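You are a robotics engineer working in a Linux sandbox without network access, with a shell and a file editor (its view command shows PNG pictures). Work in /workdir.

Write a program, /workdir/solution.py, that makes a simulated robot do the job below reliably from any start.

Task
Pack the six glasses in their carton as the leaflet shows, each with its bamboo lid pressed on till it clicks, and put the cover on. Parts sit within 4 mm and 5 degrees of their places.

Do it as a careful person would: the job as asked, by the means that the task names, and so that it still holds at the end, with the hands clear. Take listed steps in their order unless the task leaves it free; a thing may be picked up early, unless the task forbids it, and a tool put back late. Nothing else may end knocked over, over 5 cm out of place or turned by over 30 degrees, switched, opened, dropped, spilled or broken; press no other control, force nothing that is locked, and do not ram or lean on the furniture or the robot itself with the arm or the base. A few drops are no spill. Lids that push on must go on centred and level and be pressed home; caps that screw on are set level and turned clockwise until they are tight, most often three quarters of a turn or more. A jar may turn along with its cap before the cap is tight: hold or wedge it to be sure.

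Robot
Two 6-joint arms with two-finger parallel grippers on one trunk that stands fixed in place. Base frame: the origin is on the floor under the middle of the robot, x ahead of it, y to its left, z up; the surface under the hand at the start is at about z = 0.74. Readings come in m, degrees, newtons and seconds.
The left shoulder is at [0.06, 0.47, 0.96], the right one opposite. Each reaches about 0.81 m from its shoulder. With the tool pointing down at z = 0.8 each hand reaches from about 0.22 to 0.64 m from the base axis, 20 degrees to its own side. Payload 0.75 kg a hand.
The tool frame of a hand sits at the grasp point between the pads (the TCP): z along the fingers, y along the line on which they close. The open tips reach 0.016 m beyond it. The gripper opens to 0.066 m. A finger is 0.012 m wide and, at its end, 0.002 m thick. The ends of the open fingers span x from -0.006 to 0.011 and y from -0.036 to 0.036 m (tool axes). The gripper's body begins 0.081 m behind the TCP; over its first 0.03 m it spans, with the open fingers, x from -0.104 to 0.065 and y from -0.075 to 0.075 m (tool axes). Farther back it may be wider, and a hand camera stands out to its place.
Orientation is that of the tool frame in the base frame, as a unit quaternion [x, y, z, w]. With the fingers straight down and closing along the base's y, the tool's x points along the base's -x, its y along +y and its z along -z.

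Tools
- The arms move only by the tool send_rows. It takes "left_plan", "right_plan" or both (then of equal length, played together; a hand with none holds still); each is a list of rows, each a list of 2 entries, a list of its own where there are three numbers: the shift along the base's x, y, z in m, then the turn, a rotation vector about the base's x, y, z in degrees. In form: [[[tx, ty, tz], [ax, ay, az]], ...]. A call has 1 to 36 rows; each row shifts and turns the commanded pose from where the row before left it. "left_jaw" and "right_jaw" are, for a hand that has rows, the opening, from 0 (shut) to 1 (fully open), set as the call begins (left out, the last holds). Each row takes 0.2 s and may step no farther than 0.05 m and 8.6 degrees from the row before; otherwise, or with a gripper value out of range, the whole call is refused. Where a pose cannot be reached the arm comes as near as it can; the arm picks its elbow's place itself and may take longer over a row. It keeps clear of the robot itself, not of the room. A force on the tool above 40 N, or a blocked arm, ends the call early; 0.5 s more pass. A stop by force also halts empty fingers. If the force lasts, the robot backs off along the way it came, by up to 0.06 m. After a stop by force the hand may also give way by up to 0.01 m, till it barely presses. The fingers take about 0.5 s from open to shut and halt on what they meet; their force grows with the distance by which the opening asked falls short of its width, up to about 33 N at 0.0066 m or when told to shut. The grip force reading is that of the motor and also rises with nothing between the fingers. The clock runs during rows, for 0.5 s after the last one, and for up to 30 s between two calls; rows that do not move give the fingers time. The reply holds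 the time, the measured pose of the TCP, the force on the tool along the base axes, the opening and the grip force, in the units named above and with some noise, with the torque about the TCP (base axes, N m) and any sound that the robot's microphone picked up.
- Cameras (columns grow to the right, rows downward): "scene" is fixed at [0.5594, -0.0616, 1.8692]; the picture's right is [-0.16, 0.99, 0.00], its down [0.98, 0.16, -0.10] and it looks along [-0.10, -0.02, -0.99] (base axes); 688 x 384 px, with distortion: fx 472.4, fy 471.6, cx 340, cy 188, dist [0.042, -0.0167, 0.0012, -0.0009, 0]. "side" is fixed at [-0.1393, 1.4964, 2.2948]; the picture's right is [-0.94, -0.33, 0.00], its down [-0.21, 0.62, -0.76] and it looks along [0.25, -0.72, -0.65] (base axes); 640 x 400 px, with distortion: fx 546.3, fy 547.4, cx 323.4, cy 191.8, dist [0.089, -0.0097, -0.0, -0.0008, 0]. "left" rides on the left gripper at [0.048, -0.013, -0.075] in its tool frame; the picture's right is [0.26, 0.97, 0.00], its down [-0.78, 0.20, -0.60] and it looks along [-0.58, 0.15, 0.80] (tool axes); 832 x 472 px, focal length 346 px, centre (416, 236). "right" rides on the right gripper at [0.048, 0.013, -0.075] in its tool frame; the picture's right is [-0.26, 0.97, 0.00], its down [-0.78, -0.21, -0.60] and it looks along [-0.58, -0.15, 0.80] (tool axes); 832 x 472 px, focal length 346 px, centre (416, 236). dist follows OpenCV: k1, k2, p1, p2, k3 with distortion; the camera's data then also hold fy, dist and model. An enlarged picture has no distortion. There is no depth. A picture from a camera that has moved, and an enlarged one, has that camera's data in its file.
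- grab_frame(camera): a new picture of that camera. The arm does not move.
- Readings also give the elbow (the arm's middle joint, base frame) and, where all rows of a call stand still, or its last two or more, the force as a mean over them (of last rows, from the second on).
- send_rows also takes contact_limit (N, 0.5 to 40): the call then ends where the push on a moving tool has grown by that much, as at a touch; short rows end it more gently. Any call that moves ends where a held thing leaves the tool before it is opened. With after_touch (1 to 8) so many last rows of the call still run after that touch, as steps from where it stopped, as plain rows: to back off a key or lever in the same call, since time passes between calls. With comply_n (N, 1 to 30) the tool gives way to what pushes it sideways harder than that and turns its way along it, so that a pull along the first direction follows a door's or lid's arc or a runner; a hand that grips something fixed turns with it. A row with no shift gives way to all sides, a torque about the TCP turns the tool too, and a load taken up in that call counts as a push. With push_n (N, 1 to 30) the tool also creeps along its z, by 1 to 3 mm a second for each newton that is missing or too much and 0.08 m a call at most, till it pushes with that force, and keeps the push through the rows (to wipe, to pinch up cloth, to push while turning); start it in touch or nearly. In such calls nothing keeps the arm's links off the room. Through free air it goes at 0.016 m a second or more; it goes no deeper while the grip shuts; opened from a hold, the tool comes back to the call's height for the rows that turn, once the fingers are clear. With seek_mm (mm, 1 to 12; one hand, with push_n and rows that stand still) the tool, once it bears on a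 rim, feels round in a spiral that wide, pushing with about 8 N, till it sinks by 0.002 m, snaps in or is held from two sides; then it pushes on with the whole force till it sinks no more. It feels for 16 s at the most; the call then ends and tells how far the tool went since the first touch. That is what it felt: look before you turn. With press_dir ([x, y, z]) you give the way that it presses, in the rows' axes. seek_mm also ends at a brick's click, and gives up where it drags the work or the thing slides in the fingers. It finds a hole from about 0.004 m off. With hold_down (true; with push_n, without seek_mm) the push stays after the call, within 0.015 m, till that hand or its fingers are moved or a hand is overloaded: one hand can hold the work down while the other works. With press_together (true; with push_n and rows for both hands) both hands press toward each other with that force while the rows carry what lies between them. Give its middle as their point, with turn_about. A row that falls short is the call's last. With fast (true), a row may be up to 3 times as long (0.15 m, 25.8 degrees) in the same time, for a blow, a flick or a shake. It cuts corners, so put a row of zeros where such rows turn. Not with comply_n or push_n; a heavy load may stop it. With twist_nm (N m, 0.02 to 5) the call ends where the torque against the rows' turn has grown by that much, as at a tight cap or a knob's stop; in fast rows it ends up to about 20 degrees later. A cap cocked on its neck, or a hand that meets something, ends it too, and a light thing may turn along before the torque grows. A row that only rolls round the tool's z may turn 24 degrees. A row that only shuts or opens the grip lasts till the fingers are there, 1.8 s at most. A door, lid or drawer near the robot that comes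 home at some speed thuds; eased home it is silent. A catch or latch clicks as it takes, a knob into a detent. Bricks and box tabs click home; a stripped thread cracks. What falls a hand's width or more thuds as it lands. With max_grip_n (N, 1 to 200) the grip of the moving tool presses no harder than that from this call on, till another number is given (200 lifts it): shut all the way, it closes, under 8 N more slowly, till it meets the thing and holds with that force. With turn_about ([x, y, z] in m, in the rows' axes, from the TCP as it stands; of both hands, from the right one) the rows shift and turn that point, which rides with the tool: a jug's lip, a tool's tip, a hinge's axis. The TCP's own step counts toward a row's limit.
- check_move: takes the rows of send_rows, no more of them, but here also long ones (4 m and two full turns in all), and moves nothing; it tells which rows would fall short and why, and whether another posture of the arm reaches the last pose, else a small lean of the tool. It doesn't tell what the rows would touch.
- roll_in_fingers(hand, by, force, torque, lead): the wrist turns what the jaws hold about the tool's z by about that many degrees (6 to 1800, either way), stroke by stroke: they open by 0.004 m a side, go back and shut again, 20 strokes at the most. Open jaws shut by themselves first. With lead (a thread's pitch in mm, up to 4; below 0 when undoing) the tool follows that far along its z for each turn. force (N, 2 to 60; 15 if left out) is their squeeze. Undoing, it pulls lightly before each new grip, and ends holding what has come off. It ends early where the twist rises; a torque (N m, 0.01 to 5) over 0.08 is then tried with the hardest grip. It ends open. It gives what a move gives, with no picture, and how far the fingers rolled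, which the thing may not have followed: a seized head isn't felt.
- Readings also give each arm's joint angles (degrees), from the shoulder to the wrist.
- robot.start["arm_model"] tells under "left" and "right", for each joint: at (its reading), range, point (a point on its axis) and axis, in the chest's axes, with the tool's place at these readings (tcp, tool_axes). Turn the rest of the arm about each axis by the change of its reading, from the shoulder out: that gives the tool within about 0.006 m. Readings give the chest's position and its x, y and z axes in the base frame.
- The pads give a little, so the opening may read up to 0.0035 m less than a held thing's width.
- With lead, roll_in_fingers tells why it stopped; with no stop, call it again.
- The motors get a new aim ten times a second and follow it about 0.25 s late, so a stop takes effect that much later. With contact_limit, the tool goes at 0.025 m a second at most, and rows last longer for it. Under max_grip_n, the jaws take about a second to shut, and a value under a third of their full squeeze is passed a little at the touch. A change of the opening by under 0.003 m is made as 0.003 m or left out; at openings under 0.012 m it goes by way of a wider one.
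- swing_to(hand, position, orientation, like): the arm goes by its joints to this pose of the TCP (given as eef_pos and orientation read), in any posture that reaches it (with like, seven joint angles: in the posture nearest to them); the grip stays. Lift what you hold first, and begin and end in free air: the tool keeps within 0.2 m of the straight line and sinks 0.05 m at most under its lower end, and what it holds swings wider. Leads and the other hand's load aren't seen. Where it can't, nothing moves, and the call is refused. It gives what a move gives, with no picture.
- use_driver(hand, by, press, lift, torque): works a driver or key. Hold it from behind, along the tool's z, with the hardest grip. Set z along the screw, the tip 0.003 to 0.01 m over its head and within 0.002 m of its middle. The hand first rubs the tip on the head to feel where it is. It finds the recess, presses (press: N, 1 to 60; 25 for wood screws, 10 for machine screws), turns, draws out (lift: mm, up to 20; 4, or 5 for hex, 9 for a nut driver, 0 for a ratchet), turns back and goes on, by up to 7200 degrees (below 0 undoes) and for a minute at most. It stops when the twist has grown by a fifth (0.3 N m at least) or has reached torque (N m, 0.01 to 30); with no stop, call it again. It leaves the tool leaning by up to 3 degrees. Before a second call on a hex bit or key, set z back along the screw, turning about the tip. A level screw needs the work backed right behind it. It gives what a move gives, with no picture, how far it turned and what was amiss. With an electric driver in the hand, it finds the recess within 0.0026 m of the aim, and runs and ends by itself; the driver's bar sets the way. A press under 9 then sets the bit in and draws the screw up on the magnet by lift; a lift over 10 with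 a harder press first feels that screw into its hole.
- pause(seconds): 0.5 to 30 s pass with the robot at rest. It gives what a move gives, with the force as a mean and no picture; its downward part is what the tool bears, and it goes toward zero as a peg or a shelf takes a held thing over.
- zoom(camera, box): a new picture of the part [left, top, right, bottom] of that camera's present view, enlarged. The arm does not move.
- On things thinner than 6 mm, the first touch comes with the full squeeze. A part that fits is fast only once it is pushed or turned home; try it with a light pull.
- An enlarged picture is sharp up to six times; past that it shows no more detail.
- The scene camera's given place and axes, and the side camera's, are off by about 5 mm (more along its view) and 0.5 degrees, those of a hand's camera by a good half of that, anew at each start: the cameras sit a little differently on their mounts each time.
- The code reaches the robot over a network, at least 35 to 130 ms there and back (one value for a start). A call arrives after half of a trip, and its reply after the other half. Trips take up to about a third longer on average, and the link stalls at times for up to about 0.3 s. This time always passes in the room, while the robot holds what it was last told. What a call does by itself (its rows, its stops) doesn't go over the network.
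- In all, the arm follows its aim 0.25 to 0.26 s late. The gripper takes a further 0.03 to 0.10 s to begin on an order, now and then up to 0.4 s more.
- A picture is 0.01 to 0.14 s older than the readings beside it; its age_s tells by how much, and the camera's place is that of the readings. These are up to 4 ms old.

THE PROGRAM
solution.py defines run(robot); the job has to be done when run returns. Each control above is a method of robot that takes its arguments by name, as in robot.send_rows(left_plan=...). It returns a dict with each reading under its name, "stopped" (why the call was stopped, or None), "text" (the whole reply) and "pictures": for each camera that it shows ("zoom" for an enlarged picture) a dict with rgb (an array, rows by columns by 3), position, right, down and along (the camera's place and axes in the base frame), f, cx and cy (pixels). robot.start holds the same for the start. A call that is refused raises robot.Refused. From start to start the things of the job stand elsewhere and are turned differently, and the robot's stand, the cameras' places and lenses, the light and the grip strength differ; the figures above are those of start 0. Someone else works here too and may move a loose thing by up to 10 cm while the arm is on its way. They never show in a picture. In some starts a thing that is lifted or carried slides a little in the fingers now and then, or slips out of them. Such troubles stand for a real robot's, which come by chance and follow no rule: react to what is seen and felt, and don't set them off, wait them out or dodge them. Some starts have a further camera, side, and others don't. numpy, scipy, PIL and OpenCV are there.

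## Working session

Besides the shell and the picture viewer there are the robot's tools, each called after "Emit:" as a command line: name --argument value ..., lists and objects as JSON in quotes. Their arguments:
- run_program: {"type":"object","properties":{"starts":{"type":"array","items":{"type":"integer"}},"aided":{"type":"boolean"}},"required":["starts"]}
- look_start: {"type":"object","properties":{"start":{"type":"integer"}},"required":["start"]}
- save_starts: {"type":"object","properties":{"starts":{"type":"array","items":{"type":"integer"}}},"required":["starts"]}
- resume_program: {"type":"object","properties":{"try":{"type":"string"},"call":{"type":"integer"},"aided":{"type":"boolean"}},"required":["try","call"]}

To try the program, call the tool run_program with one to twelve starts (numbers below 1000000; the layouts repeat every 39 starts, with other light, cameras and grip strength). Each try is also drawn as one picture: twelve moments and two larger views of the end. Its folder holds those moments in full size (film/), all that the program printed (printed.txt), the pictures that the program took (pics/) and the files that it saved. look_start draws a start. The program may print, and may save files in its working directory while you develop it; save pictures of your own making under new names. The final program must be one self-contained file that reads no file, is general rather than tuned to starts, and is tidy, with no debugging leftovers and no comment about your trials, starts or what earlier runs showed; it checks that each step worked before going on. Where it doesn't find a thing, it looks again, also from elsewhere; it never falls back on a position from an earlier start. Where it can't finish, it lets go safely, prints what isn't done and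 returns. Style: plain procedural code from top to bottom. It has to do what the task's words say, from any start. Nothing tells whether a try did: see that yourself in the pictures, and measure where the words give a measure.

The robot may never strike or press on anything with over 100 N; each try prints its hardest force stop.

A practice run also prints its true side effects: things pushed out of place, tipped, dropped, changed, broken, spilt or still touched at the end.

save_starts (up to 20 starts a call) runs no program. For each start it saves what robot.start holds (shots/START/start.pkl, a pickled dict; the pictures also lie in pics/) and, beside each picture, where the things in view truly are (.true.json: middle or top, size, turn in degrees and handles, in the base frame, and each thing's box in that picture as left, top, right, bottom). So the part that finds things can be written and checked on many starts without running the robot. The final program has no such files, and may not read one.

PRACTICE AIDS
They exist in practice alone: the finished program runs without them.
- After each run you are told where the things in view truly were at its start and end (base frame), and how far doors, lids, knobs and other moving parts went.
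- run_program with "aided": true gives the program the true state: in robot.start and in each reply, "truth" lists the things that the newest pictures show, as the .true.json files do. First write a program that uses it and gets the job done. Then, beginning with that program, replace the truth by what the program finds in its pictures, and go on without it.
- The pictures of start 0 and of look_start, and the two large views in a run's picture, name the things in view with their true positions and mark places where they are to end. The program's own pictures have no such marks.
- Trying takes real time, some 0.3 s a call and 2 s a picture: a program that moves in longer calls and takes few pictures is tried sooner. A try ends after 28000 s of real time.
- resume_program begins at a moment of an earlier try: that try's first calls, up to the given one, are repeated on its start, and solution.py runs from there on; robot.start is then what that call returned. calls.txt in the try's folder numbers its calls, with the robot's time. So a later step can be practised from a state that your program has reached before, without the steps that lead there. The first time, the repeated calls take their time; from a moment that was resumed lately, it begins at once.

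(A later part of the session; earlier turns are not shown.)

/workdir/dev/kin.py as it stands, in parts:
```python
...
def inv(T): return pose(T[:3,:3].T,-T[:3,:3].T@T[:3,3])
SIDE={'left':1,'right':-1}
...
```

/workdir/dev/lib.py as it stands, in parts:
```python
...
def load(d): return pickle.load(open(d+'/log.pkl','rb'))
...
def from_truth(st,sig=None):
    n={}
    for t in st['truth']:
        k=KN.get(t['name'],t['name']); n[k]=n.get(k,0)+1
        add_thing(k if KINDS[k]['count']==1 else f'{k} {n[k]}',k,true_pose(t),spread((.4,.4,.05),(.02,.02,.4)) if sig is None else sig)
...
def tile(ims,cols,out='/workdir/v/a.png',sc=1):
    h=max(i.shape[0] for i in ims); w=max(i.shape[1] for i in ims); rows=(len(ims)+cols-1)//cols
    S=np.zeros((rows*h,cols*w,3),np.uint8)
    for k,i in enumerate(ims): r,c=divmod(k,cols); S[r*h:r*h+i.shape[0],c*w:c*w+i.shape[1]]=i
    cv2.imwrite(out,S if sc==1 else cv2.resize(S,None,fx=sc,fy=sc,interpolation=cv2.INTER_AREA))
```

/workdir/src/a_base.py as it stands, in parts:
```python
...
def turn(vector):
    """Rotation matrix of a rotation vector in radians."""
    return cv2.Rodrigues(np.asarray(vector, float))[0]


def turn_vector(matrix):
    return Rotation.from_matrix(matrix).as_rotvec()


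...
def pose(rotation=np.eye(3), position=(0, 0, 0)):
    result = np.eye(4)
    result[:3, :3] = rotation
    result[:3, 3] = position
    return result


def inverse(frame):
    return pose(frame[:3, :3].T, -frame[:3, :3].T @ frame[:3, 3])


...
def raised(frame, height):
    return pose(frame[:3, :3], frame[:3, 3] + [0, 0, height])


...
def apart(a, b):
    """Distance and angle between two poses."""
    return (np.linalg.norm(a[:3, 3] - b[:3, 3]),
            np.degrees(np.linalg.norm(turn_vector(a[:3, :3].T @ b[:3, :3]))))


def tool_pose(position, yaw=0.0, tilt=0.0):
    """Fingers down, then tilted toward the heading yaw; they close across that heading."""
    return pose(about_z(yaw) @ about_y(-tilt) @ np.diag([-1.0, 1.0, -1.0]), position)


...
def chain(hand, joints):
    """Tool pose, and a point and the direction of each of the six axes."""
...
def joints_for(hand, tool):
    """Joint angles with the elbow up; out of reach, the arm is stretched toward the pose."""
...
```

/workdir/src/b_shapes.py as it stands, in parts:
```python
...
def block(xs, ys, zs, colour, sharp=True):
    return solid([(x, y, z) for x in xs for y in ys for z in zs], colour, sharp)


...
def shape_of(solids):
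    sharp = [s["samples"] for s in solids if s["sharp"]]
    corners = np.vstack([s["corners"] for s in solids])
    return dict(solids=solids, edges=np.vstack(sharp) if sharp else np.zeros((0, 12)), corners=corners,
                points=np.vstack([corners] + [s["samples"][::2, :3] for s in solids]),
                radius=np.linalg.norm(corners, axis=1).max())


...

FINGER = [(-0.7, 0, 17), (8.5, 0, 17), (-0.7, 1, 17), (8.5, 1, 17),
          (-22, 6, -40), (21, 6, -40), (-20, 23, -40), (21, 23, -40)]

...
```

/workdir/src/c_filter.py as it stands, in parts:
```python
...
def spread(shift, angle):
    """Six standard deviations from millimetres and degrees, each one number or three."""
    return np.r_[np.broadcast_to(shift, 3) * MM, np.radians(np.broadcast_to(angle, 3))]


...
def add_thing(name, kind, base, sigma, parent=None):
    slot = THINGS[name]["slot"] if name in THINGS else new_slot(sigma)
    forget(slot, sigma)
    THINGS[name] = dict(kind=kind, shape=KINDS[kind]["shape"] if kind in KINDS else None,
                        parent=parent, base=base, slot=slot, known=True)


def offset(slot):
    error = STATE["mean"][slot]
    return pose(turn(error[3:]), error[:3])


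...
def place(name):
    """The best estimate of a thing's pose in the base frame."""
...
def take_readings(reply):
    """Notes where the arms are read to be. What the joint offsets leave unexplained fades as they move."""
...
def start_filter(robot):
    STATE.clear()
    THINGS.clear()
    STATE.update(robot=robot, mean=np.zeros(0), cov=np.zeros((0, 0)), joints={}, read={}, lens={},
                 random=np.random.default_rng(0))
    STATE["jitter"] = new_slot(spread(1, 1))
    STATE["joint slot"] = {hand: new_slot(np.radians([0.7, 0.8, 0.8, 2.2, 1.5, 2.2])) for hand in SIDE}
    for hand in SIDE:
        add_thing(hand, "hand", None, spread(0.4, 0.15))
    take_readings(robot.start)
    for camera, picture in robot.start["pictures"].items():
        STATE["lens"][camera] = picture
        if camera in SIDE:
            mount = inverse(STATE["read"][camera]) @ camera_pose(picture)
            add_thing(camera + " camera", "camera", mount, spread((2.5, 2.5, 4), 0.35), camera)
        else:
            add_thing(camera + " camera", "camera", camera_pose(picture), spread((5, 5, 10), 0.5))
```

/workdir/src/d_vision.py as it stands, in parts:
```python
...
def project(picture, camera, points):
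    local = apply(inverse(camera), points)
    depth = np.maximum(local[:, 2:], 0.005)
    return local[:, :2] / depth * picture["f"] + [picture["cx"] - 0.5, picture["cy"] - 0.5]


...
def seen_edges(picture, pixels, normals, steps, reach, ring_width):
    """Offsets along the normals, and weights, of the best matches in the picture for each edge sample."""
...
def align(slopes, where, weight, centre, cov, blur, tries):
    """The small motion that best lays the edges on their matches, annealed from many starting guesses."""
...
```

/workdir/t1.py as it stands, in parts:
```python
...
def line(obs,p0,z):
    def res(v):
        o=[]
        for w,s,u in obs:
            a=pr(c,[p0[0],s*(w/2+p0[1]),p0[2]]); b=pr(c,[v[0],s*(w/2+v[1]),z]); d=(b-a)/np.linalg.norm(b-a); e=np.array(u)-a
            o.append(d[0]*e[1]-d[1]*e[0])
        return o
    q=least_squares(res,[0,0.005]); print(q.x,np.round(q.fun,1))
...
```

View /workdir/v/a.png

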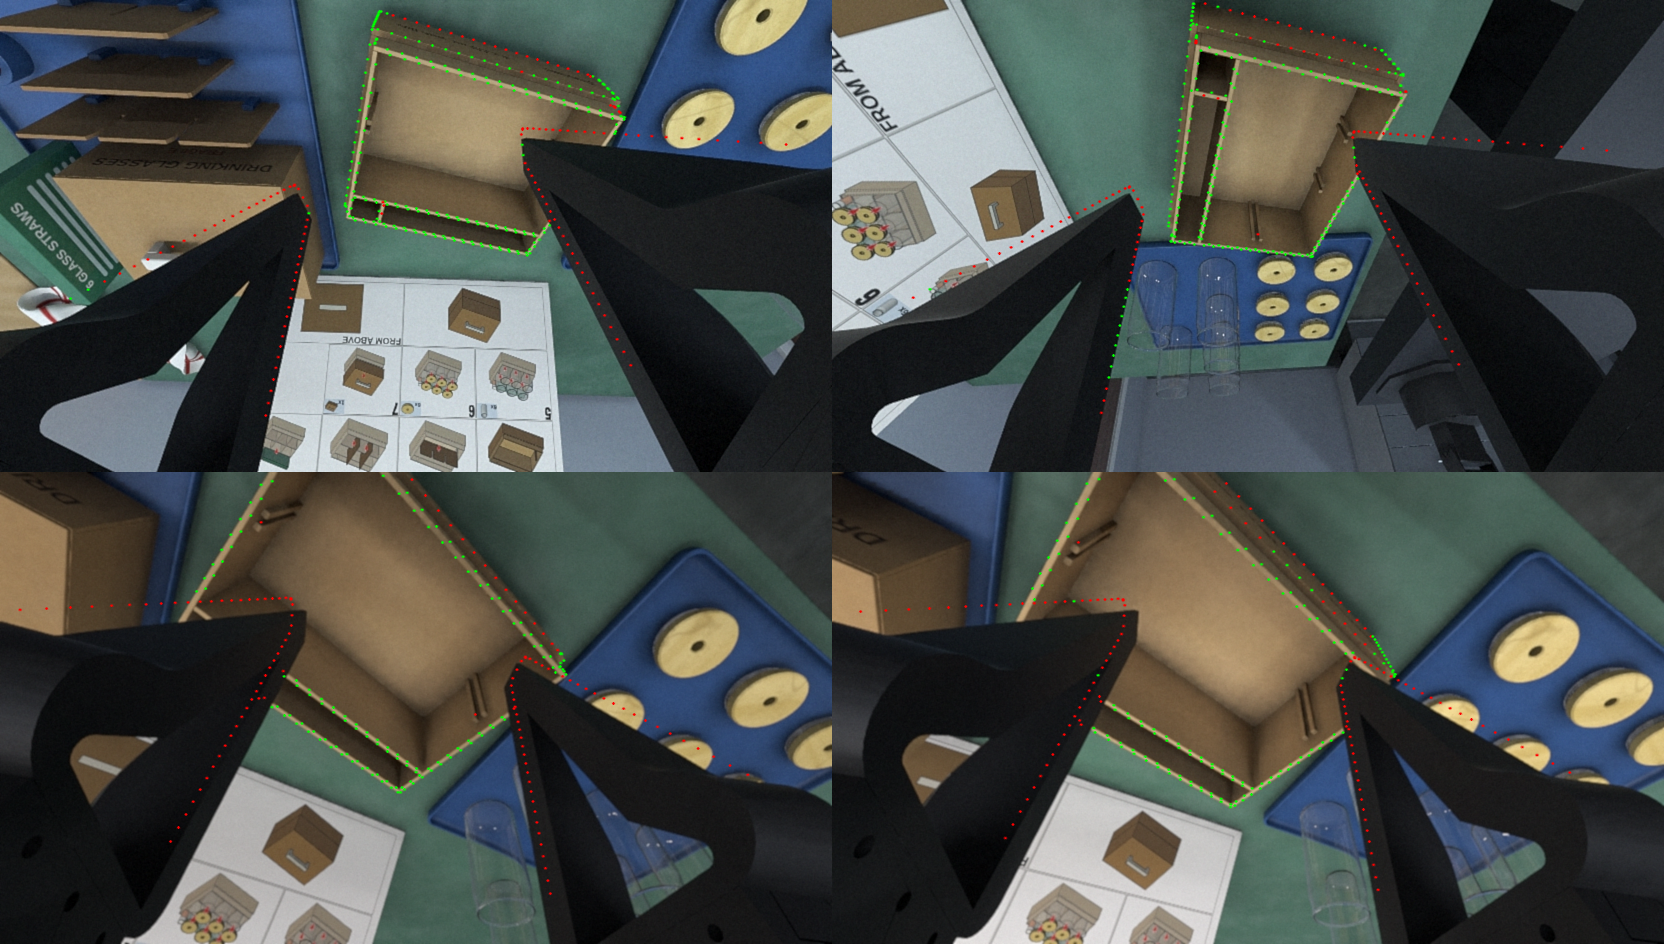

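```bash
cd /workdir/dev && cat > b2.py <<'E'
from lib import *
from scipy.optimize import least_squares
from scipy.sparse import lil_matrix
TAB=dict(shape=shape_of([block((230,1000),(-800,600),(700,740),TABLE_GREEN,False)]))
def nominal(h):
    s=SIDE[h]; return pose(Rotation.from_matrix(np.array([[0.2566*s,0.9665,0],[-0.7757,0.2060*s,-0.5966],[-0.5766,0.1531*s,0.8026]]).T).as_matrix(),[0.048,-0.013*s,-0.075])
sets=[] # (mount mean, sqrt info, [(pic,width)])
for s in (20,7,30):
    st,L=load(f'../runs/010_start{s}'); start_filter(types.SimpleNamespace(start=st)); from_truth(st); KINDS['table']=TAB; add_thing('table','table',np.eye(4),spread(.01,.001))
    P={h:[] for h in SIDE}
    for h in SIDE: THINGS[h+' camera']['base']=nominal(h)
    for e in L:
        if e[0]!='pic' or e[1][0]!='rand': continue
        _,tag,h,p,r,_=e; take_readings(r); p['camera']=h+' camera'; fit('carton',p); p.pop('log')
        if tag[1]<5: P[h].append((p,r[h+'_width']))
    for h in SIDE:
        ms=THINGS[h+' camera']['slot']; sets.append((h,STATE['mean'][ms].copy(),np.linalg.cholesky(np.linalg.inv(STATE['cov'][ms,ms])).T,P[h])); print(s,h,sets[-1][1]*1e3)
    del L
W0=np.diag(1/spread((2.5,2.5,4),0.35))
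st,L=load('../runs/009_start28')
for h in SIDE: sets.append((h,np.zeros(6),W0,[(e[3],e[4][h+'_width']) for e in L if e[0]=='pic' and e[1]=='own' and e[2]==h and e[4][h+'_width']>0.02]))
for s in range(39):
    st=pickle.load(open(f'../shots/{s}/start.pkl','rb'))
    for h in SIDE: sets.append((h,np.zeros(6),W0,[(st['pictures'][h],st[h+'_width'])]))
pickle.dump(sets,open('/tmp/fsets.pkl','wb'))
E
python3 b2.py; cat > b3.py <<'E'
from lib import *
from scipy.optimize import least_squares
from scipy.sparse import lil_matrix
STATE['random']=np.random.default_rng(0)
def nominal(h):
    s=SIDE[h]; return pose(Rotation.from_matrix(np.array([[0.2566*s,0.9665,0],[-0.7757,0.2060*s,-0.5966],[-0.5766,0.1531*s,0.8026]]).T).as_matrix(),[0.048,-0.013*s,-0.075])
sets=pickle.load(open('/tmp/fsets.pkl','rb'))
v0=np.array([-0.7-3,8.5-3,17,0,1,-22-3,6,21-3,23])
def pts(v,w):
    xa,xb,zt,y0,t,x1,yi,x2,yo=v; O=[];D=[];S=[]
    for s in (1,-1):
        f=lambda x,y,z: np.array([x,s*(y+w*500),z])*MM
        for a,b,tt,sg in ((f(xa,y0,zt),f(x1,yi,-40),np.linspace(.04,.9,24),1),(f(xb,y0,zt),f(xa,y0,zt),np.linspace(.2,.8,8),1),(f(x2,yo,-40),f(xb,y0+t,zt),np.linspace(.45,.96,20),1)):
            O.append(a+tt[:,None]*(b-a)); D.append(np.tile(b-a,(len(tt),1)))
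            S.append(np.full(len(tt),s))
    return np.vstack(O),np.vstack(D),np.concatenate(S)
def cam(h,m): return nominal(h)@pose(turn(m[3:]),m[:3])
v=v0.copy(); M=[s[1].copy() for s in sets]
for it in range(5):
    obs=[]
    for k,(h,m0,W,P) in enumerate(sets):
        def meas(p,w,reach):
            X,D,S=pts(v,w); C=cam(h,M[k]); u=project(p,C,X); t=project(p,C,X+1e-4*D)-u; n=t[:,::-1]*[-1,1]/np.linalg.norm(t,axis=1)[:,None]
            ctr=project(p,C,np.array([[0,s*(w/2+0.01),-0.01] for s in S])); st=np.ones((len(X),3))*0.6*np.sign(((u-ctr)*n).sum(1))[:,None]
            wh,we=seen_edges(p,u,n,st,reach,0); we*=((u>3)&(u<[828,468])).all(1)[:,None]
            J=np.array([((project(p,cam(h,M[k]+e*1e-6),X)-u)*n).sum(1)/1e-6 for e in np.eye(6)]).T
            return u,n,wh,we,J
        if it<3:
            R=[meas(p,w,40) for p,w in P]
            mo,_,_=align(np.vstack([r[4] for r in R]),np.vstack([r[2] for r in R]),np.vstack([r[3] for r in R]),np.zeros(6),np.diag(spread(3,.4)**2),6,30); M[k]=M[k]+mo
        for p,w in P:
            u,n,wh,we,J=meas(p,w,4); j=np.argmax(we*np.exp(-wh**2/18),1); r=np.arange(len(j)); ok=we[r,j]>0.7
            obs.append((k,p,w,ok,(u+wh[r,j][:,None]*n)[ok],n[ok]))
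    def res(z):
        o=[((project(p,cam(sets[k][0],z[9+6*k:15+6*k]),pts(z[:9],w)[0][ok])-u)*n).sum(1) for k,p,w,ok,u,n in obs]
        return np.concatenate(o+[s[2]@(z[9+6*k:15+6*k]-s[1])*0.7 for k,s in enumerate(sets)])
    Sp=lil_matrix((sum(len(o[4]) for o in obs)+6*len(sets),9+6*len(sets)),dtype=int); i=0
    for o in obs: Sp[i:i+len(o[4]),:9]=1; Sp[i:i+len(o[4]),9+6*o[0]:15+6*o[0]]=1; i+=len(o[4])
    for k in range(len(sets)): Sp[i+6*k:i+6*k+6,9+6*k:15+6*k]=1
    z=np.r_[v,np.ravel(M)]
    from scipy.optimize._numdiff import approx_derivative,group_columns
    import scipy.sparse as sp
    Sp=Sp.tocsr(); gr=group_columns(Sp)
    for _ in range(4):
        r=res(z); J=approx_derivative(res,z,method='2-point',abs_step=1e-6,sparsity=(Sp,gr)); w=np.r_[1/(1+(r[:i]/0.7)**2),np.ones(len(r)-i)]
        z=z-np.linalg.solve((J.T@sp.diags(w)@J).toarray(),J.T@(w*r))
    v=z[:9]; M=list(z[9:].reshape(-1,6)); r=res(z)
    print(it,v,'n',i,'med',np.median(np.abs(r[:i])).round(2))
M=np.array(M)
for k in range(6): print(sets[k][0],(M[k]-sets[k][1])*1e3)
for a in (8,9): print('mean',M[a::2].mean(0)*1e3,'sd',M[a::2].std(0)*1e3)
E
python3 b3.py
```

```text
20 left [-2.808 -1.212  0.326  3.845 -1.992  0.499]
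20 right [ 0.27   0.325 -0.296  5.945 -0.358  0.039]
7 left [ 2.956  0.837 -8.603  3.424 -1.182 -2.458]
7 right [ 1.967 -0.714 -0.723  1.644 -4.195 -5.736]
30 left [ 0.535  2.418 -2.205 -0.644 -3.411 -3.006]
30 right [ 1.715 -1.162  1.295  2.732  1.034 -0.052]
0 [ -1.663   8.068  15.487   0.004   2.248 -21.075   5.281  19.613  25.179] n 11586 med 0.11
1 [ -1.642   8.045  15.491  -0.009   2.355 -21.164   5.318  19.543  25.423] n 11616 med 0.09
2 [ -1.64    8.043  15.491  -0.009   2.366 -21.171   5.322  19.533  25.455] n 11616 med 0.09
3 [ -1.637   8.044  15.496  -0.01    2.366 -21.178   5.325  19.531  25.472] n 11614 med 0.09
4 [ -1.637   8.044  15.497  -0.01    2.366 -21.179   5.325  19.529  25.481] n 11613 med 0.09
left [ 0.338 -0.525 -0.577 -1.134 -1.453  0.437]
right [-0.025 -0.309  0.248 -0.511 -0.031 -1.717]
left [-0.95   0.185  0.914  0.968  2.021  2.521]
right [-0.259 -0.352 -0.204 -0.643  0.093  0.255]
left [-0.314  0.309  0.473  0.523  0.493  1.229]
right [-0.268 -0.043 -0.594 -0.82   3.304 -4.527]
mean [ 0.424  0.24   0.27   0.421 -0.729 -0.832] sd [1.978 1.628 3.499 2.649 2.927 2.762]
mean [ 0.277  0.139 -0.565  0.03  -0.618 -1.414] sd [1.557 1.679 3.131 2.974 2.985 3.35 ]
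```

```bash
cd /workdir && python3 - <<'E'
import re
s=open('src/b_shapes.py').read()
s=s.replace('''FINGER = [(-0.7, 0, 17), (8.5, 0, 17), (-0.7, 1, 17), (8.5, 1, 17),
          (-22, 6, -40), (21, 6, -40), (-20, 23, -40), (21, 23, -40)]''','''FINGER = [(-1.6, 0, 15.5), (8, 0, 15.5), (-1.2, 2.4, 15.5), (8, 2.4, 15.5),
          (-21.2, 5.3, -40), (19.5, 5.3, -40), (-17, 25.5, -40), (19.5, 25.5, -40)]''')
open('src/b_shapes.py','w').write(s)
s=open('src/c_filter.py').read()
s=s.replace('spread((2.5, 2.5, 4), 0.35)','spread((2.2, 2.2, 4), 0.22)')
open('src/c_filter.py','w').write(s)
import sys; sys.path.insert(0,'dev')
from lib import *
st,L=load('runs/008_start20')
for i in (6,7,8,9): print({k:v for k,v in L[i][3].items() if k!='rgb'})
E
cat > src/f_motion.py <<'E'
# ---------------------------------------------------------------- moving the arms

def call(control, **arguments):
    reply = getattr(STATE["robot"], control)(**arguments)
    take_readings(reply)
    note("call", control, arguments, reply)  # DEV
    return reply


def start_servo():
    """Per joint: how far the command has to lead for the arm's weight, and by how much more to beat friction."""
    STATE["command"] = {hand: STATE["read"][hand] for hand in SIDE}
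    STATE["lead"] = {hand: np.array([[0, -0.4, 0, 0, 0, 0], [0.1, 0.8, 0.35, 0.2, 0.35, 0.25]]).T for hand in SIDE}
    STATE["lead cov"] = {hand: np.tile(np.diag([0.4, 0.15]) ** 2, (6, 1, 1)) for hand in SIDE}


def read_joints_for(hand, tool):
    """What the joints will read when the tool truly is at this pose."""
    return (joints_for(hand, tool @ inverse(offset(THINGS[hand]["slot"])))
            - np.degrees(STATE["mean"][STATE["joint slot"][hand]]))


def play(hand, commands, **options):
    """Commands one set of joint angles after the other. Returns why it was stopped, or None."""
    rows, last = [], STATE["command"][hand]
    for joints in commands:
        goal = chain(hand, joints)[0]
        distance, angle = apart(last, goal)
        count = int(max(distance / 0.048, angle / 8.4)) + 1
        rows += count * [[((goal[:3, 3] - last[:3, 3]) / count).tolist(),
                          (np.degrees(turn_vector(goal[:3, :3] @ last[:3, :3].T)) / count).tolist()]]
        last = goal
    STATE["command"][hand] = last
    for first in range(0, len(rows), 36):
        stopped = call("send_rows", **{hand + "_plan": rows[first:first + 36]}, **options)["stopped"]
        if stopped:
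            STATE["command"][hand] = chain(hand, STATE["joints"][hand] + STATE["lead"][hand][:, 0])[0]
            STATE["lead cov"][hand][:, 0, 0] += 0.4 ** 2
            return stopped
    return None


def learn_lead(hand, direction, shortfall):
    for joint in np.flatnonzero(np.abs(direction) > 0.9):
        cov, row = STATE["lead cov"][hand][joint], np.array([1, direction[joint]])
        gain = cov @ row / (row @ cov @ row + 0.05 ** 2)
        STATE["lead"][hand][joint] += gain * np.clip(shortfall[joint], -1, 1)
        cov += np.diag([0.03, 0.02]) ** 2 - np.outer(gain, row @ cov)
    STATE["lead"][hand][:, 1] = np.maximum(STATE["lead"][hand][:, 1], 0.03)


def between(a, b, share):
    rotation = turn(share * turn_vector(b[:3, :3] @ a[:3, :3].T)) @ a[:3, :3]
    return pose(rotation, a[:3, 3] + share * (b[:3, 3] - a[:3, 3]))


def eased(count):
    steps = np.arange(1, count + 1) / count
    return 0.5 * steps + 0.25 * (1 - np.cos(np.pi * steps))


def glide(hand, goal, step=0.012, free=True, **options):
    """Moves in a straight line, leading each joint by its friction, and ends with the joints at rest.

    With free, nothing is expected to touch, and what is left of the way corrects the leads.
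    """
    start = place(hand)
    distance, angle = apart(start, goal)
    count = int(max(distance / step, angle / (250 * step))) + 1
    path = np.array([STATE["joints"][hand]] + [read_joints_for(hand, between(start, goal, s)) for s in eased(count)])
    directions = np.tanh(np.diff(path, axis=0) / 0.025)
    weight, friction = STATE["lead"][hand].T
    commands = list(path[1:] + weight + friction * directions)
    commands = [path[0] + weight + friction * directions[0]] * (count > 1) + commands
    STATE["lead cov"][hand][:, 0, 0] += (0.5 * distance) ** 2
    stopped = play(hand, commands + [commands[-1]] * 2 + [path[-1] + weight], **options)
    if free and not stopped:
        learn_lead(hand, directions[-1], path[-1] - STATE["joints"][hand])
    return stopped


def settle(hand, goal, within=0.4 * MM):
    """Brings the tool to the goal in free air, correcting until it is that near."""
    for _ in range(6):
        distance, angle = apart(place(hand), goal)
        if distance < within and angle < 500 * within:
            return True
        if glide(hand, goal):
            return False
    return apart(place(hand), goal)[0] < 3 * within


def route(hand, start, goal):
    """Poses on an arc of the joints from start to goal that does not sag under the straight line."""
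    a, b = joints_for(hand, start), joints_for(hand, goal)
    distance = apart(start, goal)[0]
    result = []
    for share in eased(int(max(distance / 0.032, np.abs(b - a).max() / 6)) + 1):
        tool = chain(hand, a + share * (b - a))[0]
        result.append(raised(tool, max(0, start[2, 3] + share * (goal[2, 3] - start[2, 3]) - tool[2, 3])))
    return result


def travel(hand, poses, **options):
    """Goes quickly through the poses, and ends within some millimetres of the last."""
    path = [read_joints_for(hand, tool) + STATE["lead"][hand][:, 0] for tool in poses]
    STATE["lead cov"][hand][:, 0, 0] += (0.5 * apart(place(hand), poses[-1])[0]) ** 2
    return play(hand, path + path[-1:], **options)


def set_jaw(hand, opening, force=200):
    rows = [[[0, 0, 0], [0, 0, 0]]]
    call("send_rows", **{hand + "_plan": rows, hand + "_jaw": float(np.clip(opening / 0.066, 0, 1))}, max_grip_n=force)
    return STATE["reply"][hand + "_width"]


E
cat > src/e_search.py <<'E'
# ---------------------------------------------------------------- taking pictures and searching them

def zoomed(camera, box):
    picture = STATE["robot"].zoom(camera=camera, box=[int(round(b)) for b in box])["pictures"]["zoom"]
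    return dict(picture, camera=camera + " camera")


def wide_picture(camera, low, high):
    """A sharp picture of the table between the corners low and high, pieced together from enlargements."""
    lens, frame = STATE["lens"][camera], place(camera + " camera")
    size = np.array(lens["rgb"].shape[1::-1])
    corners = np.array([(x, y, z) for x in (low[0], high[0]) for y in (low[1], high[1]) for z in (TABLE_Z, 0.86)])
    outline = cv2.convexHull(project(lens, frame, corners).astype(np.float32))[:, 0]
    first, last = np.clip(outline.min(0), 0, size), np.clip(outline.max(0), 0, size)
    scale = np.clip(np.linalg.norm(corners.mean(0) - frame[:3, 3]) / lens["f"] / (0.9 * MM), 1.5, 6)
    piece = size / scale
    last = np.minimum(np.maximum(last, first + piece), size)
    first = np.minimum(first, last - piece)
    result = dict(camera=camera + " camera", f=scale * lens["f"],
                  cx=scale * (lens["cx"] - first[0]), cy=scale * (lens["cy"] - first[1]))
    canvas = np.zeros((*(scale * (last - first))[::-1].astype(int), 3), np.uint8)
    lefts, tops = (np.linspace(a, b - p, int(np.ceil((b - a - p) / (0.92 * p) - 1e-6)) + 1)
                   for a, b, p in zip(first, last, piece))
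    for corner in [np.array([left, top]) for top in tops for left in lefts]:
        box = (corner + piece * np.array([(0, 0), (1, 0), (1, 1), (0, 1)])).astype(np.float32)
        if cv2.intersectConvexConvex(outline, box)[0] > 0:
            part = zoomed(camera, [*corner, *(corner + piece)])
            k = result["f"] / part["f"]
            warp = np.array([[k, 0, result["cx"] - 0.5 - k * (part["cx"] - 0.5)],
                             [0, k, result["cy"] - 0.5 - k * (part["cy"] - 0.5)]])
            cv2.warpAffine(part["rgb"], warp, canvas.shape[1::-1], canvas, cv2.INTER_CUBIC, cv2.BORDER_TRANSPARENT)
    result["rgb"] = canvas
    note("picture", result)  # DEV
    return result


E
cat > dev/devlog.py <<'E'
import pickle, time
LOG=[]
def note(what,*a):
    if what=='call': LOG.append(('call',a[0],{k:v for k,v in a[1].items() if 'plan' not in k},{k:v for k,v in a[2].items() if k not in('pictures','text')}))
    elif what=='picture':
        p={k:v for k,v in a[0].items() if k!='log'}
        LOG.append(('pic',p,{k:v for k,v in STATE['reply'].items() if k not in('pictures','text')},snapshot()))
    else: LOG.append((what,*a))
def snapshot():
    return dict(mean=STATE['mean'].copy(),cov=STATE['cov'].astype(np.float32),joints=dict(STATE['joints']),read=dict(STATE['read']),things={n:{k:v for k,v in t.items() if k!='shape'} for n,t in THINGS.items()},table=STATE.get('table'))
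def save(): pickle.dump((STATE['robot'].start,LOG),open('log.pkl','wb'))
E
cat > dev/e6.py <<'E'
def run(robot):
    start_filter(robot); start_servo()
    try:
        for h in SIDE:
            P=tool_pose([0.22,0.72*SIDE[h],1.08],0)
            a=raised(place(h),max(0,1.05-place(h)[2,3]))
            travel(h,route(h,place(h),a)+route(h,a,P))
            r=call('swing_to',hand=h,position=P[:3,3].tolist(),orientation=Rotation.from_matrix(P[:3,:3]).as_quat().tolist()); STATE['command'][h]=P
            print(h,r['time'],np.round(STATE['joints'][h]-joints_for(h,P),2))
        wide_picture('scene',(0.15,-0.72),(0.9,0.62))
        if SERVO:
          rng=np.random.default_rng(0)
          for h,G in (('right',tool_pose([0.36,-0.04,0.96],0)),('left',tool_pose([0.40,-0.04,0.98],-45,25))):
            travel(h,route(h,place(h),G))
            for k in range(14):
                g=raised(G,-0.025*(k-7)) if 7<k<12 else G@pose(turn(rng.normal(0,.01,3)),rng.normal(0,.002,3))
                o=[]
                for i in range(1 if 7<k<12 else 3):
                    glide(h,g,step=0.006); e=place(h)
                    o.append('%s %.2f'%(np.round((e[:3,3]-g[:3,3])*1e3,1),apart(e,g)[1]))
                print(h,k,*o)
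            print(STATE['lead'][h].T.round(2)); a=place(h); call('pause',seconds=10); print('creep',(place(h)-a)[:3,3]*1e3,STATE['reply']['time'])
            travel(h,route(h,place(h),tool_pose([0.22,0.72*SIDE[h],1.08],0)))
    finally: save()
SERVO=1
E
cat src/[a-z]_*.py dev/devlog.py dev/e6.py > solution.py
```

```text
{'position': array([ 0.582, -0.236,  1.829]), 'right': array([0.663, 0.749, 0.   ]), 'down': array([ 0.731, -0.646, -0.221]), 'along': array([-0.166,  0.146, -0.975]), 'f': 360.1, 'cx': 340.0, 'cy': 188.0, 'fy': 359.4, 'dist': array([ 0.042, -0.017,  0.001, -0.001,  0.   ]), 'model': 'radial', 'age_s': 0.073}
{'position': array([ 0.582, -0.236,  1.829]), 'right': array([0.663, 0.749, 0.   ]), 'down': array([ 0.731, -0.646, -0.221]), 'along': array([-0.166,  0.146, -0.975]), 'f': 1478.9, 'cx': 345.7, 'cy': 213.7, 'age_s': 0.07}
{'position': array([ 0.582, -0.236,  1.829]), 'right': array([0.663, 0.749, 0.   ]), 'down': array([ 0.731, -0.646, -0.221]), 'along': array([-0.166,  0.146, -0.975]), 'f': 845.1, 'cx': 480.5, 'cy': 32.7, 'age_s': 0.114}
{'position': array([ 0.582, -0.236,  1.829]), 'right': array([0.663, 0.749, 0.   ]), 'down': array([ 0.731, -0.646, -0.221]), 'along': array([-0.166,  0.146, -0.975]), 'f': 901.8, 'cx': 146.5, 'cy': 322.0, 'age_s': 0.101}
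```

Emit:
run_program --starts '[0,7]' --aided true

```text
start 0: the program ran to its end; ended at 175 s after 87 calls; force stops 0; side effects: none; picture: runs/011_start0/film.png
truly, at the start (base frame, m): six-cell carton middle [0.476, -0.124, 0.779], turned -177.0 degrees; small can glass middle [0.461, 0.271, 0.801], turned 90.0 degrees; small can glass middle [0.462, 0.176, 0.801], turned 130.0 degrees; small can glass middle [0.462, 0.081, 0.801], turned 170.0 degrees; small can glass middle [0.547, 0.271, 0.801], turned -150.0 degrees; small can glass middle [0.721, 0.109, 0.796], turned -178.0 degrees; small can glass middle [0.548, 0.081, 0.801], turned -70.0 degrees; long divider middle [0.385, -0.435, 0.785], turned -90.0 degrees; short divider middle [0.347, -0.435, 0.785], turned -90.0 degrees; short divider middle [0.309, -0.435, 0.785], turned -90.0 degrees; straw box middle [0.51, -0.582, 0.795], turned 0.0 degrees; brush tube middle [0.35, -0.575, 0.801], turned 90.0 degrees; carton cover middle [0.51, -0.43, 0.796], turned -90.0 degrees; small bamboo lid middle [0.375, 0.27, 0.753], turned 90.0 degrees; small bamboo lid middle [0.376, 0.175, 0.753], turned 145.0 degrees; small bamboo lid middle [0.376, 0.08, 0.753], turned -160.0 degrees
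truly, at the end (base frame, m): six-cell carton middle [0.476, -0.124, 0.779], turned -177.0 degrees; small can glass middle [0.461, 0.271, 0.801], turned 90.0 degrees; small can glass middle [0.462, 0.176, 0.801], turned 130.0 degrees; small can glass middle [0.462, 0.081, 0.801], turned 170.0 degrees; small can glass middle [0.547, 0.271, 0.801], turned -150.0 degrees; small can glass middle [0.721, 0.109, 0.796], turned -178.0 degrees; small can glass middle [0.548, 0.081, 0.801], turned -70.0 degrees; long divider middle [0.385, -0.435, 0.785], turned -90.0 degrees; short divider middle [0.347, -0.435, 0.785], turned -90.0 degrees; short divider middle [0.309, -0.435, 0.785], turned -90.0 degrees; straw box middle [0.51, -0.582, 0.795], turned 0.0 degrees; brush tube middle [0.35, -0.575, 0.801], turned 90.0 degrees; carton cover middle [0.51, -0.43, 0.796], turned -90.0 degrees; small bamboo lid middle [0.375, 0.27, 0.753], turned 90.0 degrees; small bamboo lid middle [0.376, 0.175, 0.753], turned 145.0 degrees; small bamboo lid middle [0.376, 0.08, 0.753], turned -160.0 degrees
left 8.0 [-0.    1.07 -0.03 -0.02  0.2   0.11]
right 13.0 [-0.07  0.71 -0.03  0.05  0.25 -0.07]
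right 0 [-1.1 -0.8 -6.3] 0.73 [-0.5 -1.5 -5.5] 0.69 [ 0.3 -0.4 -2.3] 0.43
right 1 [-0.4 -0.3 -1.4] 0.48 [-0.1  0.1 -1.4] 0.28 [ 0.3 -0.3 -2.7] 0.33
right 2 [-1.2 -1.2 -1.3] 0.53 [-0.4 -1.6 -0.5] 0.36 [0.5 1.1 0.5] 0.43
right 3 [-0.2 -1.1  2.5] 0.20 [-0.4 -0.2  2.7] 0.28 [-0.1 -0.3 -0.6] 0.19
right 4 [-0.6  0.1 -0.8] 0.31 [-0.3 -1.1 -1.5] 0.24 [ 0.8  0.1 -1.1] 0.23
right 5 [0.2 0.8 0.9] 0.36 [0.2 0.3 0.5] 0.12 [ 0.2 -0.   1.9] 0.11
right 6 [ 0.4  0.5 -4.2] 0.25 [ 0.1 -0.5  1. ] 0.12 [0.1 0.6 1.3] 0.27
right 7 [-0.2 -0.7  1.3] 0.21 [0.5 0.7 0.5] 0.24 [ 0.5  0.5 -0.4] 0.24
right 8 [-0.7  0.9  0.8] 0.28
right 9 [ 0.4 -0.   0.2] 0.26
right 10 [0.7 0.4 0.5] 0.26
right 11 [-0.5 -1.4  0.3] 0.26
right 12 [-0.8  0.2 -1.4] 0.17 [ 0.1 -0.4 -0.4] 0.17 [-0.   0.9  0.4] 0.16
right 13 [ 0.1  0.1 -1. ] 0.22 [0.3 0.2 2.7] 0.38 [-0.3 -0.6 -0.4] 0.32
[[ 0.   -1.1  -0.6  -0.06  0.02  0.07]
 [ 0.11  0.92  0.24  0.1   0.1   0.18]]
creep [ 0.4 -0.3  0.8] 86.4
left 0 [-0.7  1.6 -7.9] 0.85 [-0.7  0.  -0.6] 0.44 [-0.4 -1.  -2. ] 0.23
left 1 [-0.9  0.1 -3.8] 0.57 [ 0.7 -0.2 -2.2] 0.30 [ 0.4  0.5 -2.7] 0.28
left 2 [ 0.4  0.8 -4.7] 0.52 [-0.1  1.4  0.1] 0.28 [ 0.4 -0.5  0.3] 0.18
left 3 [-0.6  0.8  0.8] 0.27 [-0.7  0.5 -0.3] 0.12 [-0.3  0.5  1.7] 0.14
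left 4 [ 0.7 -1.1 -0.4] 0.28 [ 0.5 -0.7 -1.3] 0.22 [-0.2  0.4 -1. ] 0.15
left 5 [0.8 0.9 5.2] 0.28 [-0.5 -0.8 -0.4] 0.15 [-1.4 -0.1  1.3] 0.21
left 6 [ 0.3 -0.4  0.1] 0.29 [-0.1 -0.6  0.4] 0.19 [-0.5  0.1  0.1] 0.10
left 7 [-0.1 -1.1  0.8] 0.27 [ 0.5 -0.6  0.6] 0.07 [-0.1 -0.3  0.1] 0.11
left 8 [0.4 0.3 0. ] 0.22
left 9 [ 0.5  1.  -2.2] 0.41
left 10 [0.4 0.4 0.2] 0.23
left 11 [-0.3 -0.2 -1.7] 0.23
left 12 [-0.5  1.8 -2.7] 0.43 [0.3 0.7 3.1] 0.15 [0.4 0.6 1.8] 0.13
left 13 [ 0.7  0.8 -1.8] 0.25 [ 0.3 -1.3  0.6] 0.20 [ 0.1  0.1 -1. ] 0.22
[[ 0.04 -1.12 -0.72 -0.13 -0.02  0.08]
 [ 0.12  0.85  0.21  0.17  0.03  0.13]]
creep [-5.55111512e-14 -1.00000000e-01  1.50000000e+00] 167.9

start 7: the program ran to its end; ended at 173 s after 88 calls; force stops 0; side effects: none; picture: runs/011_start7/film.png
truly, at the start (base frame, m): six-cell carton middle [0.411, -0.017, 0.779], turned -103.0 degrees; small can glass middle [0.463, 0.389, 0.801], turned 91.0 degrees; small can glass middle [0.464, 0.294, 0.801], turned 131.0 degrees; small can glass middle [0.466, 0.199, 0.801], turned 171.0 degrees; small can glass middle [0.549, 0.39, 0.801], turned -149.0 degrees; small can glass middle [0.671, 0.327, 0.796], turned -150.0 degrees; small can glass middle [0.552, 0.201, 0.801], turned -69.0 degrees; long divider middle [0.387, -0.287, 0.785], turned -90.0 degrees; short divider middle [0.349, -0.287, 0.785], turned -90.0 degrees; short divider middle [0.311, -0.287, 0.785], turned -90.0 degrees; straw box middle [0.512, -0.434, 0.795], turned 0.0 degrees; brush tube middle [0.352, -0.427, 0.801], turned 90.0 degrees; carton cover middle [0.512, -0.283, 0.796], turned -90.0 degrees; small bamboo lid middle [0.377, 0.388, 0.753], turned 91.0 degrees; small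 bamboo lid middle [0.378, 0.293, 0.753], turned 146.0 degrees; small bamboo lid middle [0.38, 0.198, 0.753], turned -159.0 degrees
truly, at the end (base frame, m): six-cell carton middle [0.411, -0.017, 0.779], turned -103.0 degrees; small can glass middle [0.463, 0.389, 0.801], turned 91.0 degrees; small can glass middle [0.464, 0.294, 0.801], turned 131.0 degrees; small can glass middle [0.466, 0.199, 0.801], turned 171.0 degrees; small can glass middle [0.549, 0.39, 0.801], turned -149.0 degrees; small can glass middle [0.671, 0.327, 0.796], turned -150.0 degrees; small can glass middle [0.552, 0.201, 0.801], turned -69.0 degrees; long divider middle [0.387, -0.287, 0.785], turned -90.0 degrees; short divider middle [0.349, -0.287, 0.785], turned -90.0 degrees; short divider middle [0.311, -0.287, 0.785], turned -90.0 degrees; straw box middle [0.512, -0.434, 0.795], turned 0.0 degrees; brush tube middle [0.352, -0.427, 0.801], turned 90.0 degrees; carton cover middle [0.512, -0.283, 0.796], turned -90.0 degrees; small bamboo lid middle [0.377, 0.388, 0.753], turned 91.0 degrees; small bamboo lid middle [0.378, 0.293, 0.753], turned 146.0 degrees; small bamboo lid middle [0.38, 0.198, 0.753], turned -159.0 degrees
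left 5.4 [-0.14  0.7   0.07  0.14  0.09 -0.25]
right 11.8 [-0.21  1.08 -0.13  0.29  0.36 -0.08]
right 0 [-0.9  0.1 -3.4] 0.34 [-0.8 -1.  -3.8] 0.55 [-0.3 -1.  -1.7] 0.44
right 1 [-0.2 -1.2 -3.9] 0.80 [ 0.3 -0.4 -4. ] 0.48 [ 1.2  0.8 -0.9] 0.27
right 2 [ 0.5 -0.1 -3.3] 0.41 [-0.2 -0.2 -1.4] 0.24 [-0.2 -0.4  2.4] 0.24
right 3 [ 1.2 -0.5  0.9] 0.32 [-0.3 -0.1 -0.1] 0.28 [-0.3 -0.3 -0.6] 0.33
right 4 [ 0.5 -0.3  0.3] 0.39 [ 0.5  0.8 -1.3] 0.24 [-0.5 -0.2 -0.8] 0.31
right 5 [ 0.3 -0.9  0.3] 0.15 [-0.3 -0.   1. ] 0.15 [0.7 0.4 0.4] 0.27
right 6 [ 1.   1.2 -1.9] 0.18 [ 0.1 -0.2  1.9] 0.28 [-0.2 -0.7  1.9] 0.18
right 7 [ 0.2 -0.3 -2.2] 0.15 [-0.3 -0.1  0.7] 0.16 [-0.9 -0.3 -0.3] 0.17
right 8 [0.3 1.1 1. ] 0.16
right 9 [ 0.4  1.1 -0.6] 0.26
right 10 [-1.  -1.   0.2] 0.50
right 11 [-0.3  0.2  1.7] 0.16
right 12 [-1.   0.6  0. ] 0.21 [ 0.4  1.7 -0.4] 0.45 [0.3 0.3 0.1] 0.07
right 13 [0.7 0.8 0.4] 0.29 [ 0.1 -0.  -2.1] 0.17 [-0.1  0.1  1.3] 0.52
[[ 0.05 -1.33 -0.15 -0.07 -0.12 -0.18]
 [ 0.14  0.88  0.52  0.08  0.41  0.17]]
creep [ 5.55111512e-14 -5.00000000e-01 -3.00000000e-01] 84.8
left 0 [ -1.2   0.3 -10.8] 1.12 [-0.9  0.5 -5.4] 0.57 [ 0.2  0.  -1.1] 0.19
left 1 [0.2 1.3 1.1] 0.14 [ 1.5 -0.4 -0.5] 0.11 [ 1.1  0.3 -1. ] 0.29
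left 2 [-0.2  1.7 -2.4] 0.46 [-1.1  0.4  1.7] 0.55 [-0.3  0.7 -2. ] 0.35
left 3 [ 1.7 -0.4 -0.7] 0.16 [ 1.   0.2 -1.2] 0.14 [ 0.4 -0.2 -0.7] 0.16
left 4 [ 0.7 -0.1  1.1] 0.48 [ 0.4  0.4 -0.4] 0.36 [ 0.9 -0.5 -0.7] 0.16
left 5 [0.4 0.8 2. ] 0.33 [-0.5 -1.   0.4] 0.35 [ 0.1 -0.1  0.4] 0.13
left 6 [ 0.2 -0.1 -0.4] 0.20 [-0.1  0.3  0.9] 0.30 [0.  0.7 1.3] 0.25
left 7 [-0.3 -0.8 -0.4] 0.29 [-1.7 -0.2 -0.2] 0.11 [-0.2  0.7  1.2] 0.16
left 8 [-0.1 -1.5  0.4] 0.22
left 9 [-0.2  0.9  1.3] 0.19
left 10 [ 1.7 -0.5 -0.3] 0.59
left 11 [0.2 1.8 1.6] 0.32
left 12 [ 0.2 -0.1 -0.6] 0.34 [ 0.5 -0.9 -1.5] 0.24 [-0.7  0.2 -2.4] 0.14
left 13 [0.2 0.5 0.5] 0.30 [ 0.3  0.2 -2.9] 0.40 [ 0.6 -0.1  0. ] 0.15
[[-0.05 -1.44 -0.59  0.15  0.04 -0.18]
 [ 0.16  0.82  0.14  0.08  0.13  0.06]]
creep [-5.55111512e-14 -6.00000000e-01  1.20000000e+00] 165.7
```

```bash
cd /workdir && cat > dev/e7.py <<'E'
def run(robot):
    start_filter(robot); start_servo()
    h='right'; G=tool_pose([0.36,-0.04,0.96],0)
    P=tool_pose([0.22,0.72,1.08],0); travel('left',route('left',place('left'),P))
    travel(h,route(h,place(h),G))
    r=call('swing_to',hand=h,position=G[:3,3].tolist(),orientation=Rotation.from_matrix(G[:3,:3]).as_quat().tolist()); STATE['command'][h]=G
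    q0=joints_for(h,G); D=[]
    def rec(tag,q):
        D.append((tag,STATE['reply']['time'],q-q0,STATE['joints'][h]-q0,np.delete(STATE['reply'][h+'_joint angles'],2)-q0,STATE['read'][h][:3,3]-G[:3,3]))
    for i in range(12): call('pause',seconds=0.5 if i<8 else 10); rec('pause',q0)
    for i in range(10): play(h,[q0]); rec('zero',q0)
    for j in range(6):
        amp=(0.5,1.5,0.9,0.7,0.9,0.7)[j]
        for d in np.r_[np.linspace(0,1,7)[1:],np.linspace(1,-1,13)[1:],np.linspace(-1,0,7)[1:]]*amp:
            q=q0.copy(); q[j]+=d; play(h,[q]); rec(j,q)
    pickle.dump(D,open('D.pkl','wb'))
E
cat src/[a-z]_*.py dev/devlog.py dev/e7.py > solution.py
```

```text
(no output)
```

Emit:
run_program --starts '[0]' --aided true

```text
start 0: the program ran to its end; ended at 177 s after 169 calls; force stops 0; side effects: none; picture: runs/012_start0/film.png
truly, at the start (base frame, m): six-cell carton middle [0.476, -0.124, 0.779], turned -177.0 degrees; small can glass middle [0.461, 0.271, 0.801], turned 90.0 degrees; small can glass middle [0.462, 0.176, 0.801], turned 130.0 degrees; small can glass middle [0.462, 0.081, 0.801], turned 170.0 degrees; small can glass middle [0.547, 0.271, 0.801], turned -150.0 degrees; small can glass middle [0.721, 0.109, 0.796], turned -178.0 degrees; small can glass middle [0.548, 0.081, 0.801], turned -70.0 degrees; long divider middle [0.385, -0.435, 0.785], turned -90.0 degrees; short divider middle [0.347, -0.435, 0.785], turned -90.0 degrees; short divider middle [0.309, -0.435, 0.785], turned -90.0 degrees; straw box middle [0.51, -0.582, 0.795], turned 0.0 degrees; brush tube middle [0.35, -0.575, 0.801], turned 90.0 degrees; carton cover middle [0.51, -0.43, 0.796], turned -90.0 degrees; small bamboo lid middle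 [0.375, 0.27, 0.753], turned 90.0 degrees; small bamboo lid middle [0.376, 0.175, 0.753], turned 145.0 degrees; small bamboo lid middle [0.376, 0.08, 0.753], turned -160.0 degrees
truly, at the end (base frame, m): six-cell carton middle [0.476, -0.124, 0.779], turned -177.0 degrees; small can glass middle [0.461, 0.271, 0.801], turned 90.0 degrees; small can glass middle [0.462, 0.176, 0.801], turned 130.0 degrees; small can glass middle [0.462, 0.081, 0.801], turned 170.0 degrees; small can glass middle [0.547, 0.271, 0.801], turned -150.0 degrees; small can glass middle [0.721, 0.109, 0.796], turned -178.0 degrees; small can glass middle [0.548, 0.081, 0.801], turned -70.0 degrees; long divider middle [0.385, -0.435, 0.785], turned -90.0 degrees; short divider middle [0.347, -0.435, 0.785], turned -90.0 degrees; short divider middle [0.309, -0.435, 0.785], turned -90.0 degrees; straw box middle [0.51, -0.582, 0.795], turned 0.0 degrees; brush tube middle [0.35, -0.575, 0.801], turned 90.0 degrees; carton cover middle [0.51, -0.43, 0.796], turned -90.0 degrees; small bamboo lid middle [0.375, 0.27, 0.753], turned 90.0 degrees; small bamboo lid middle [0.376, 0.175, 0.753], turned 145.0 degrees; small bamboo lid middle [0.376, 0.08, 0.753], turned -160.0 degrees
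```

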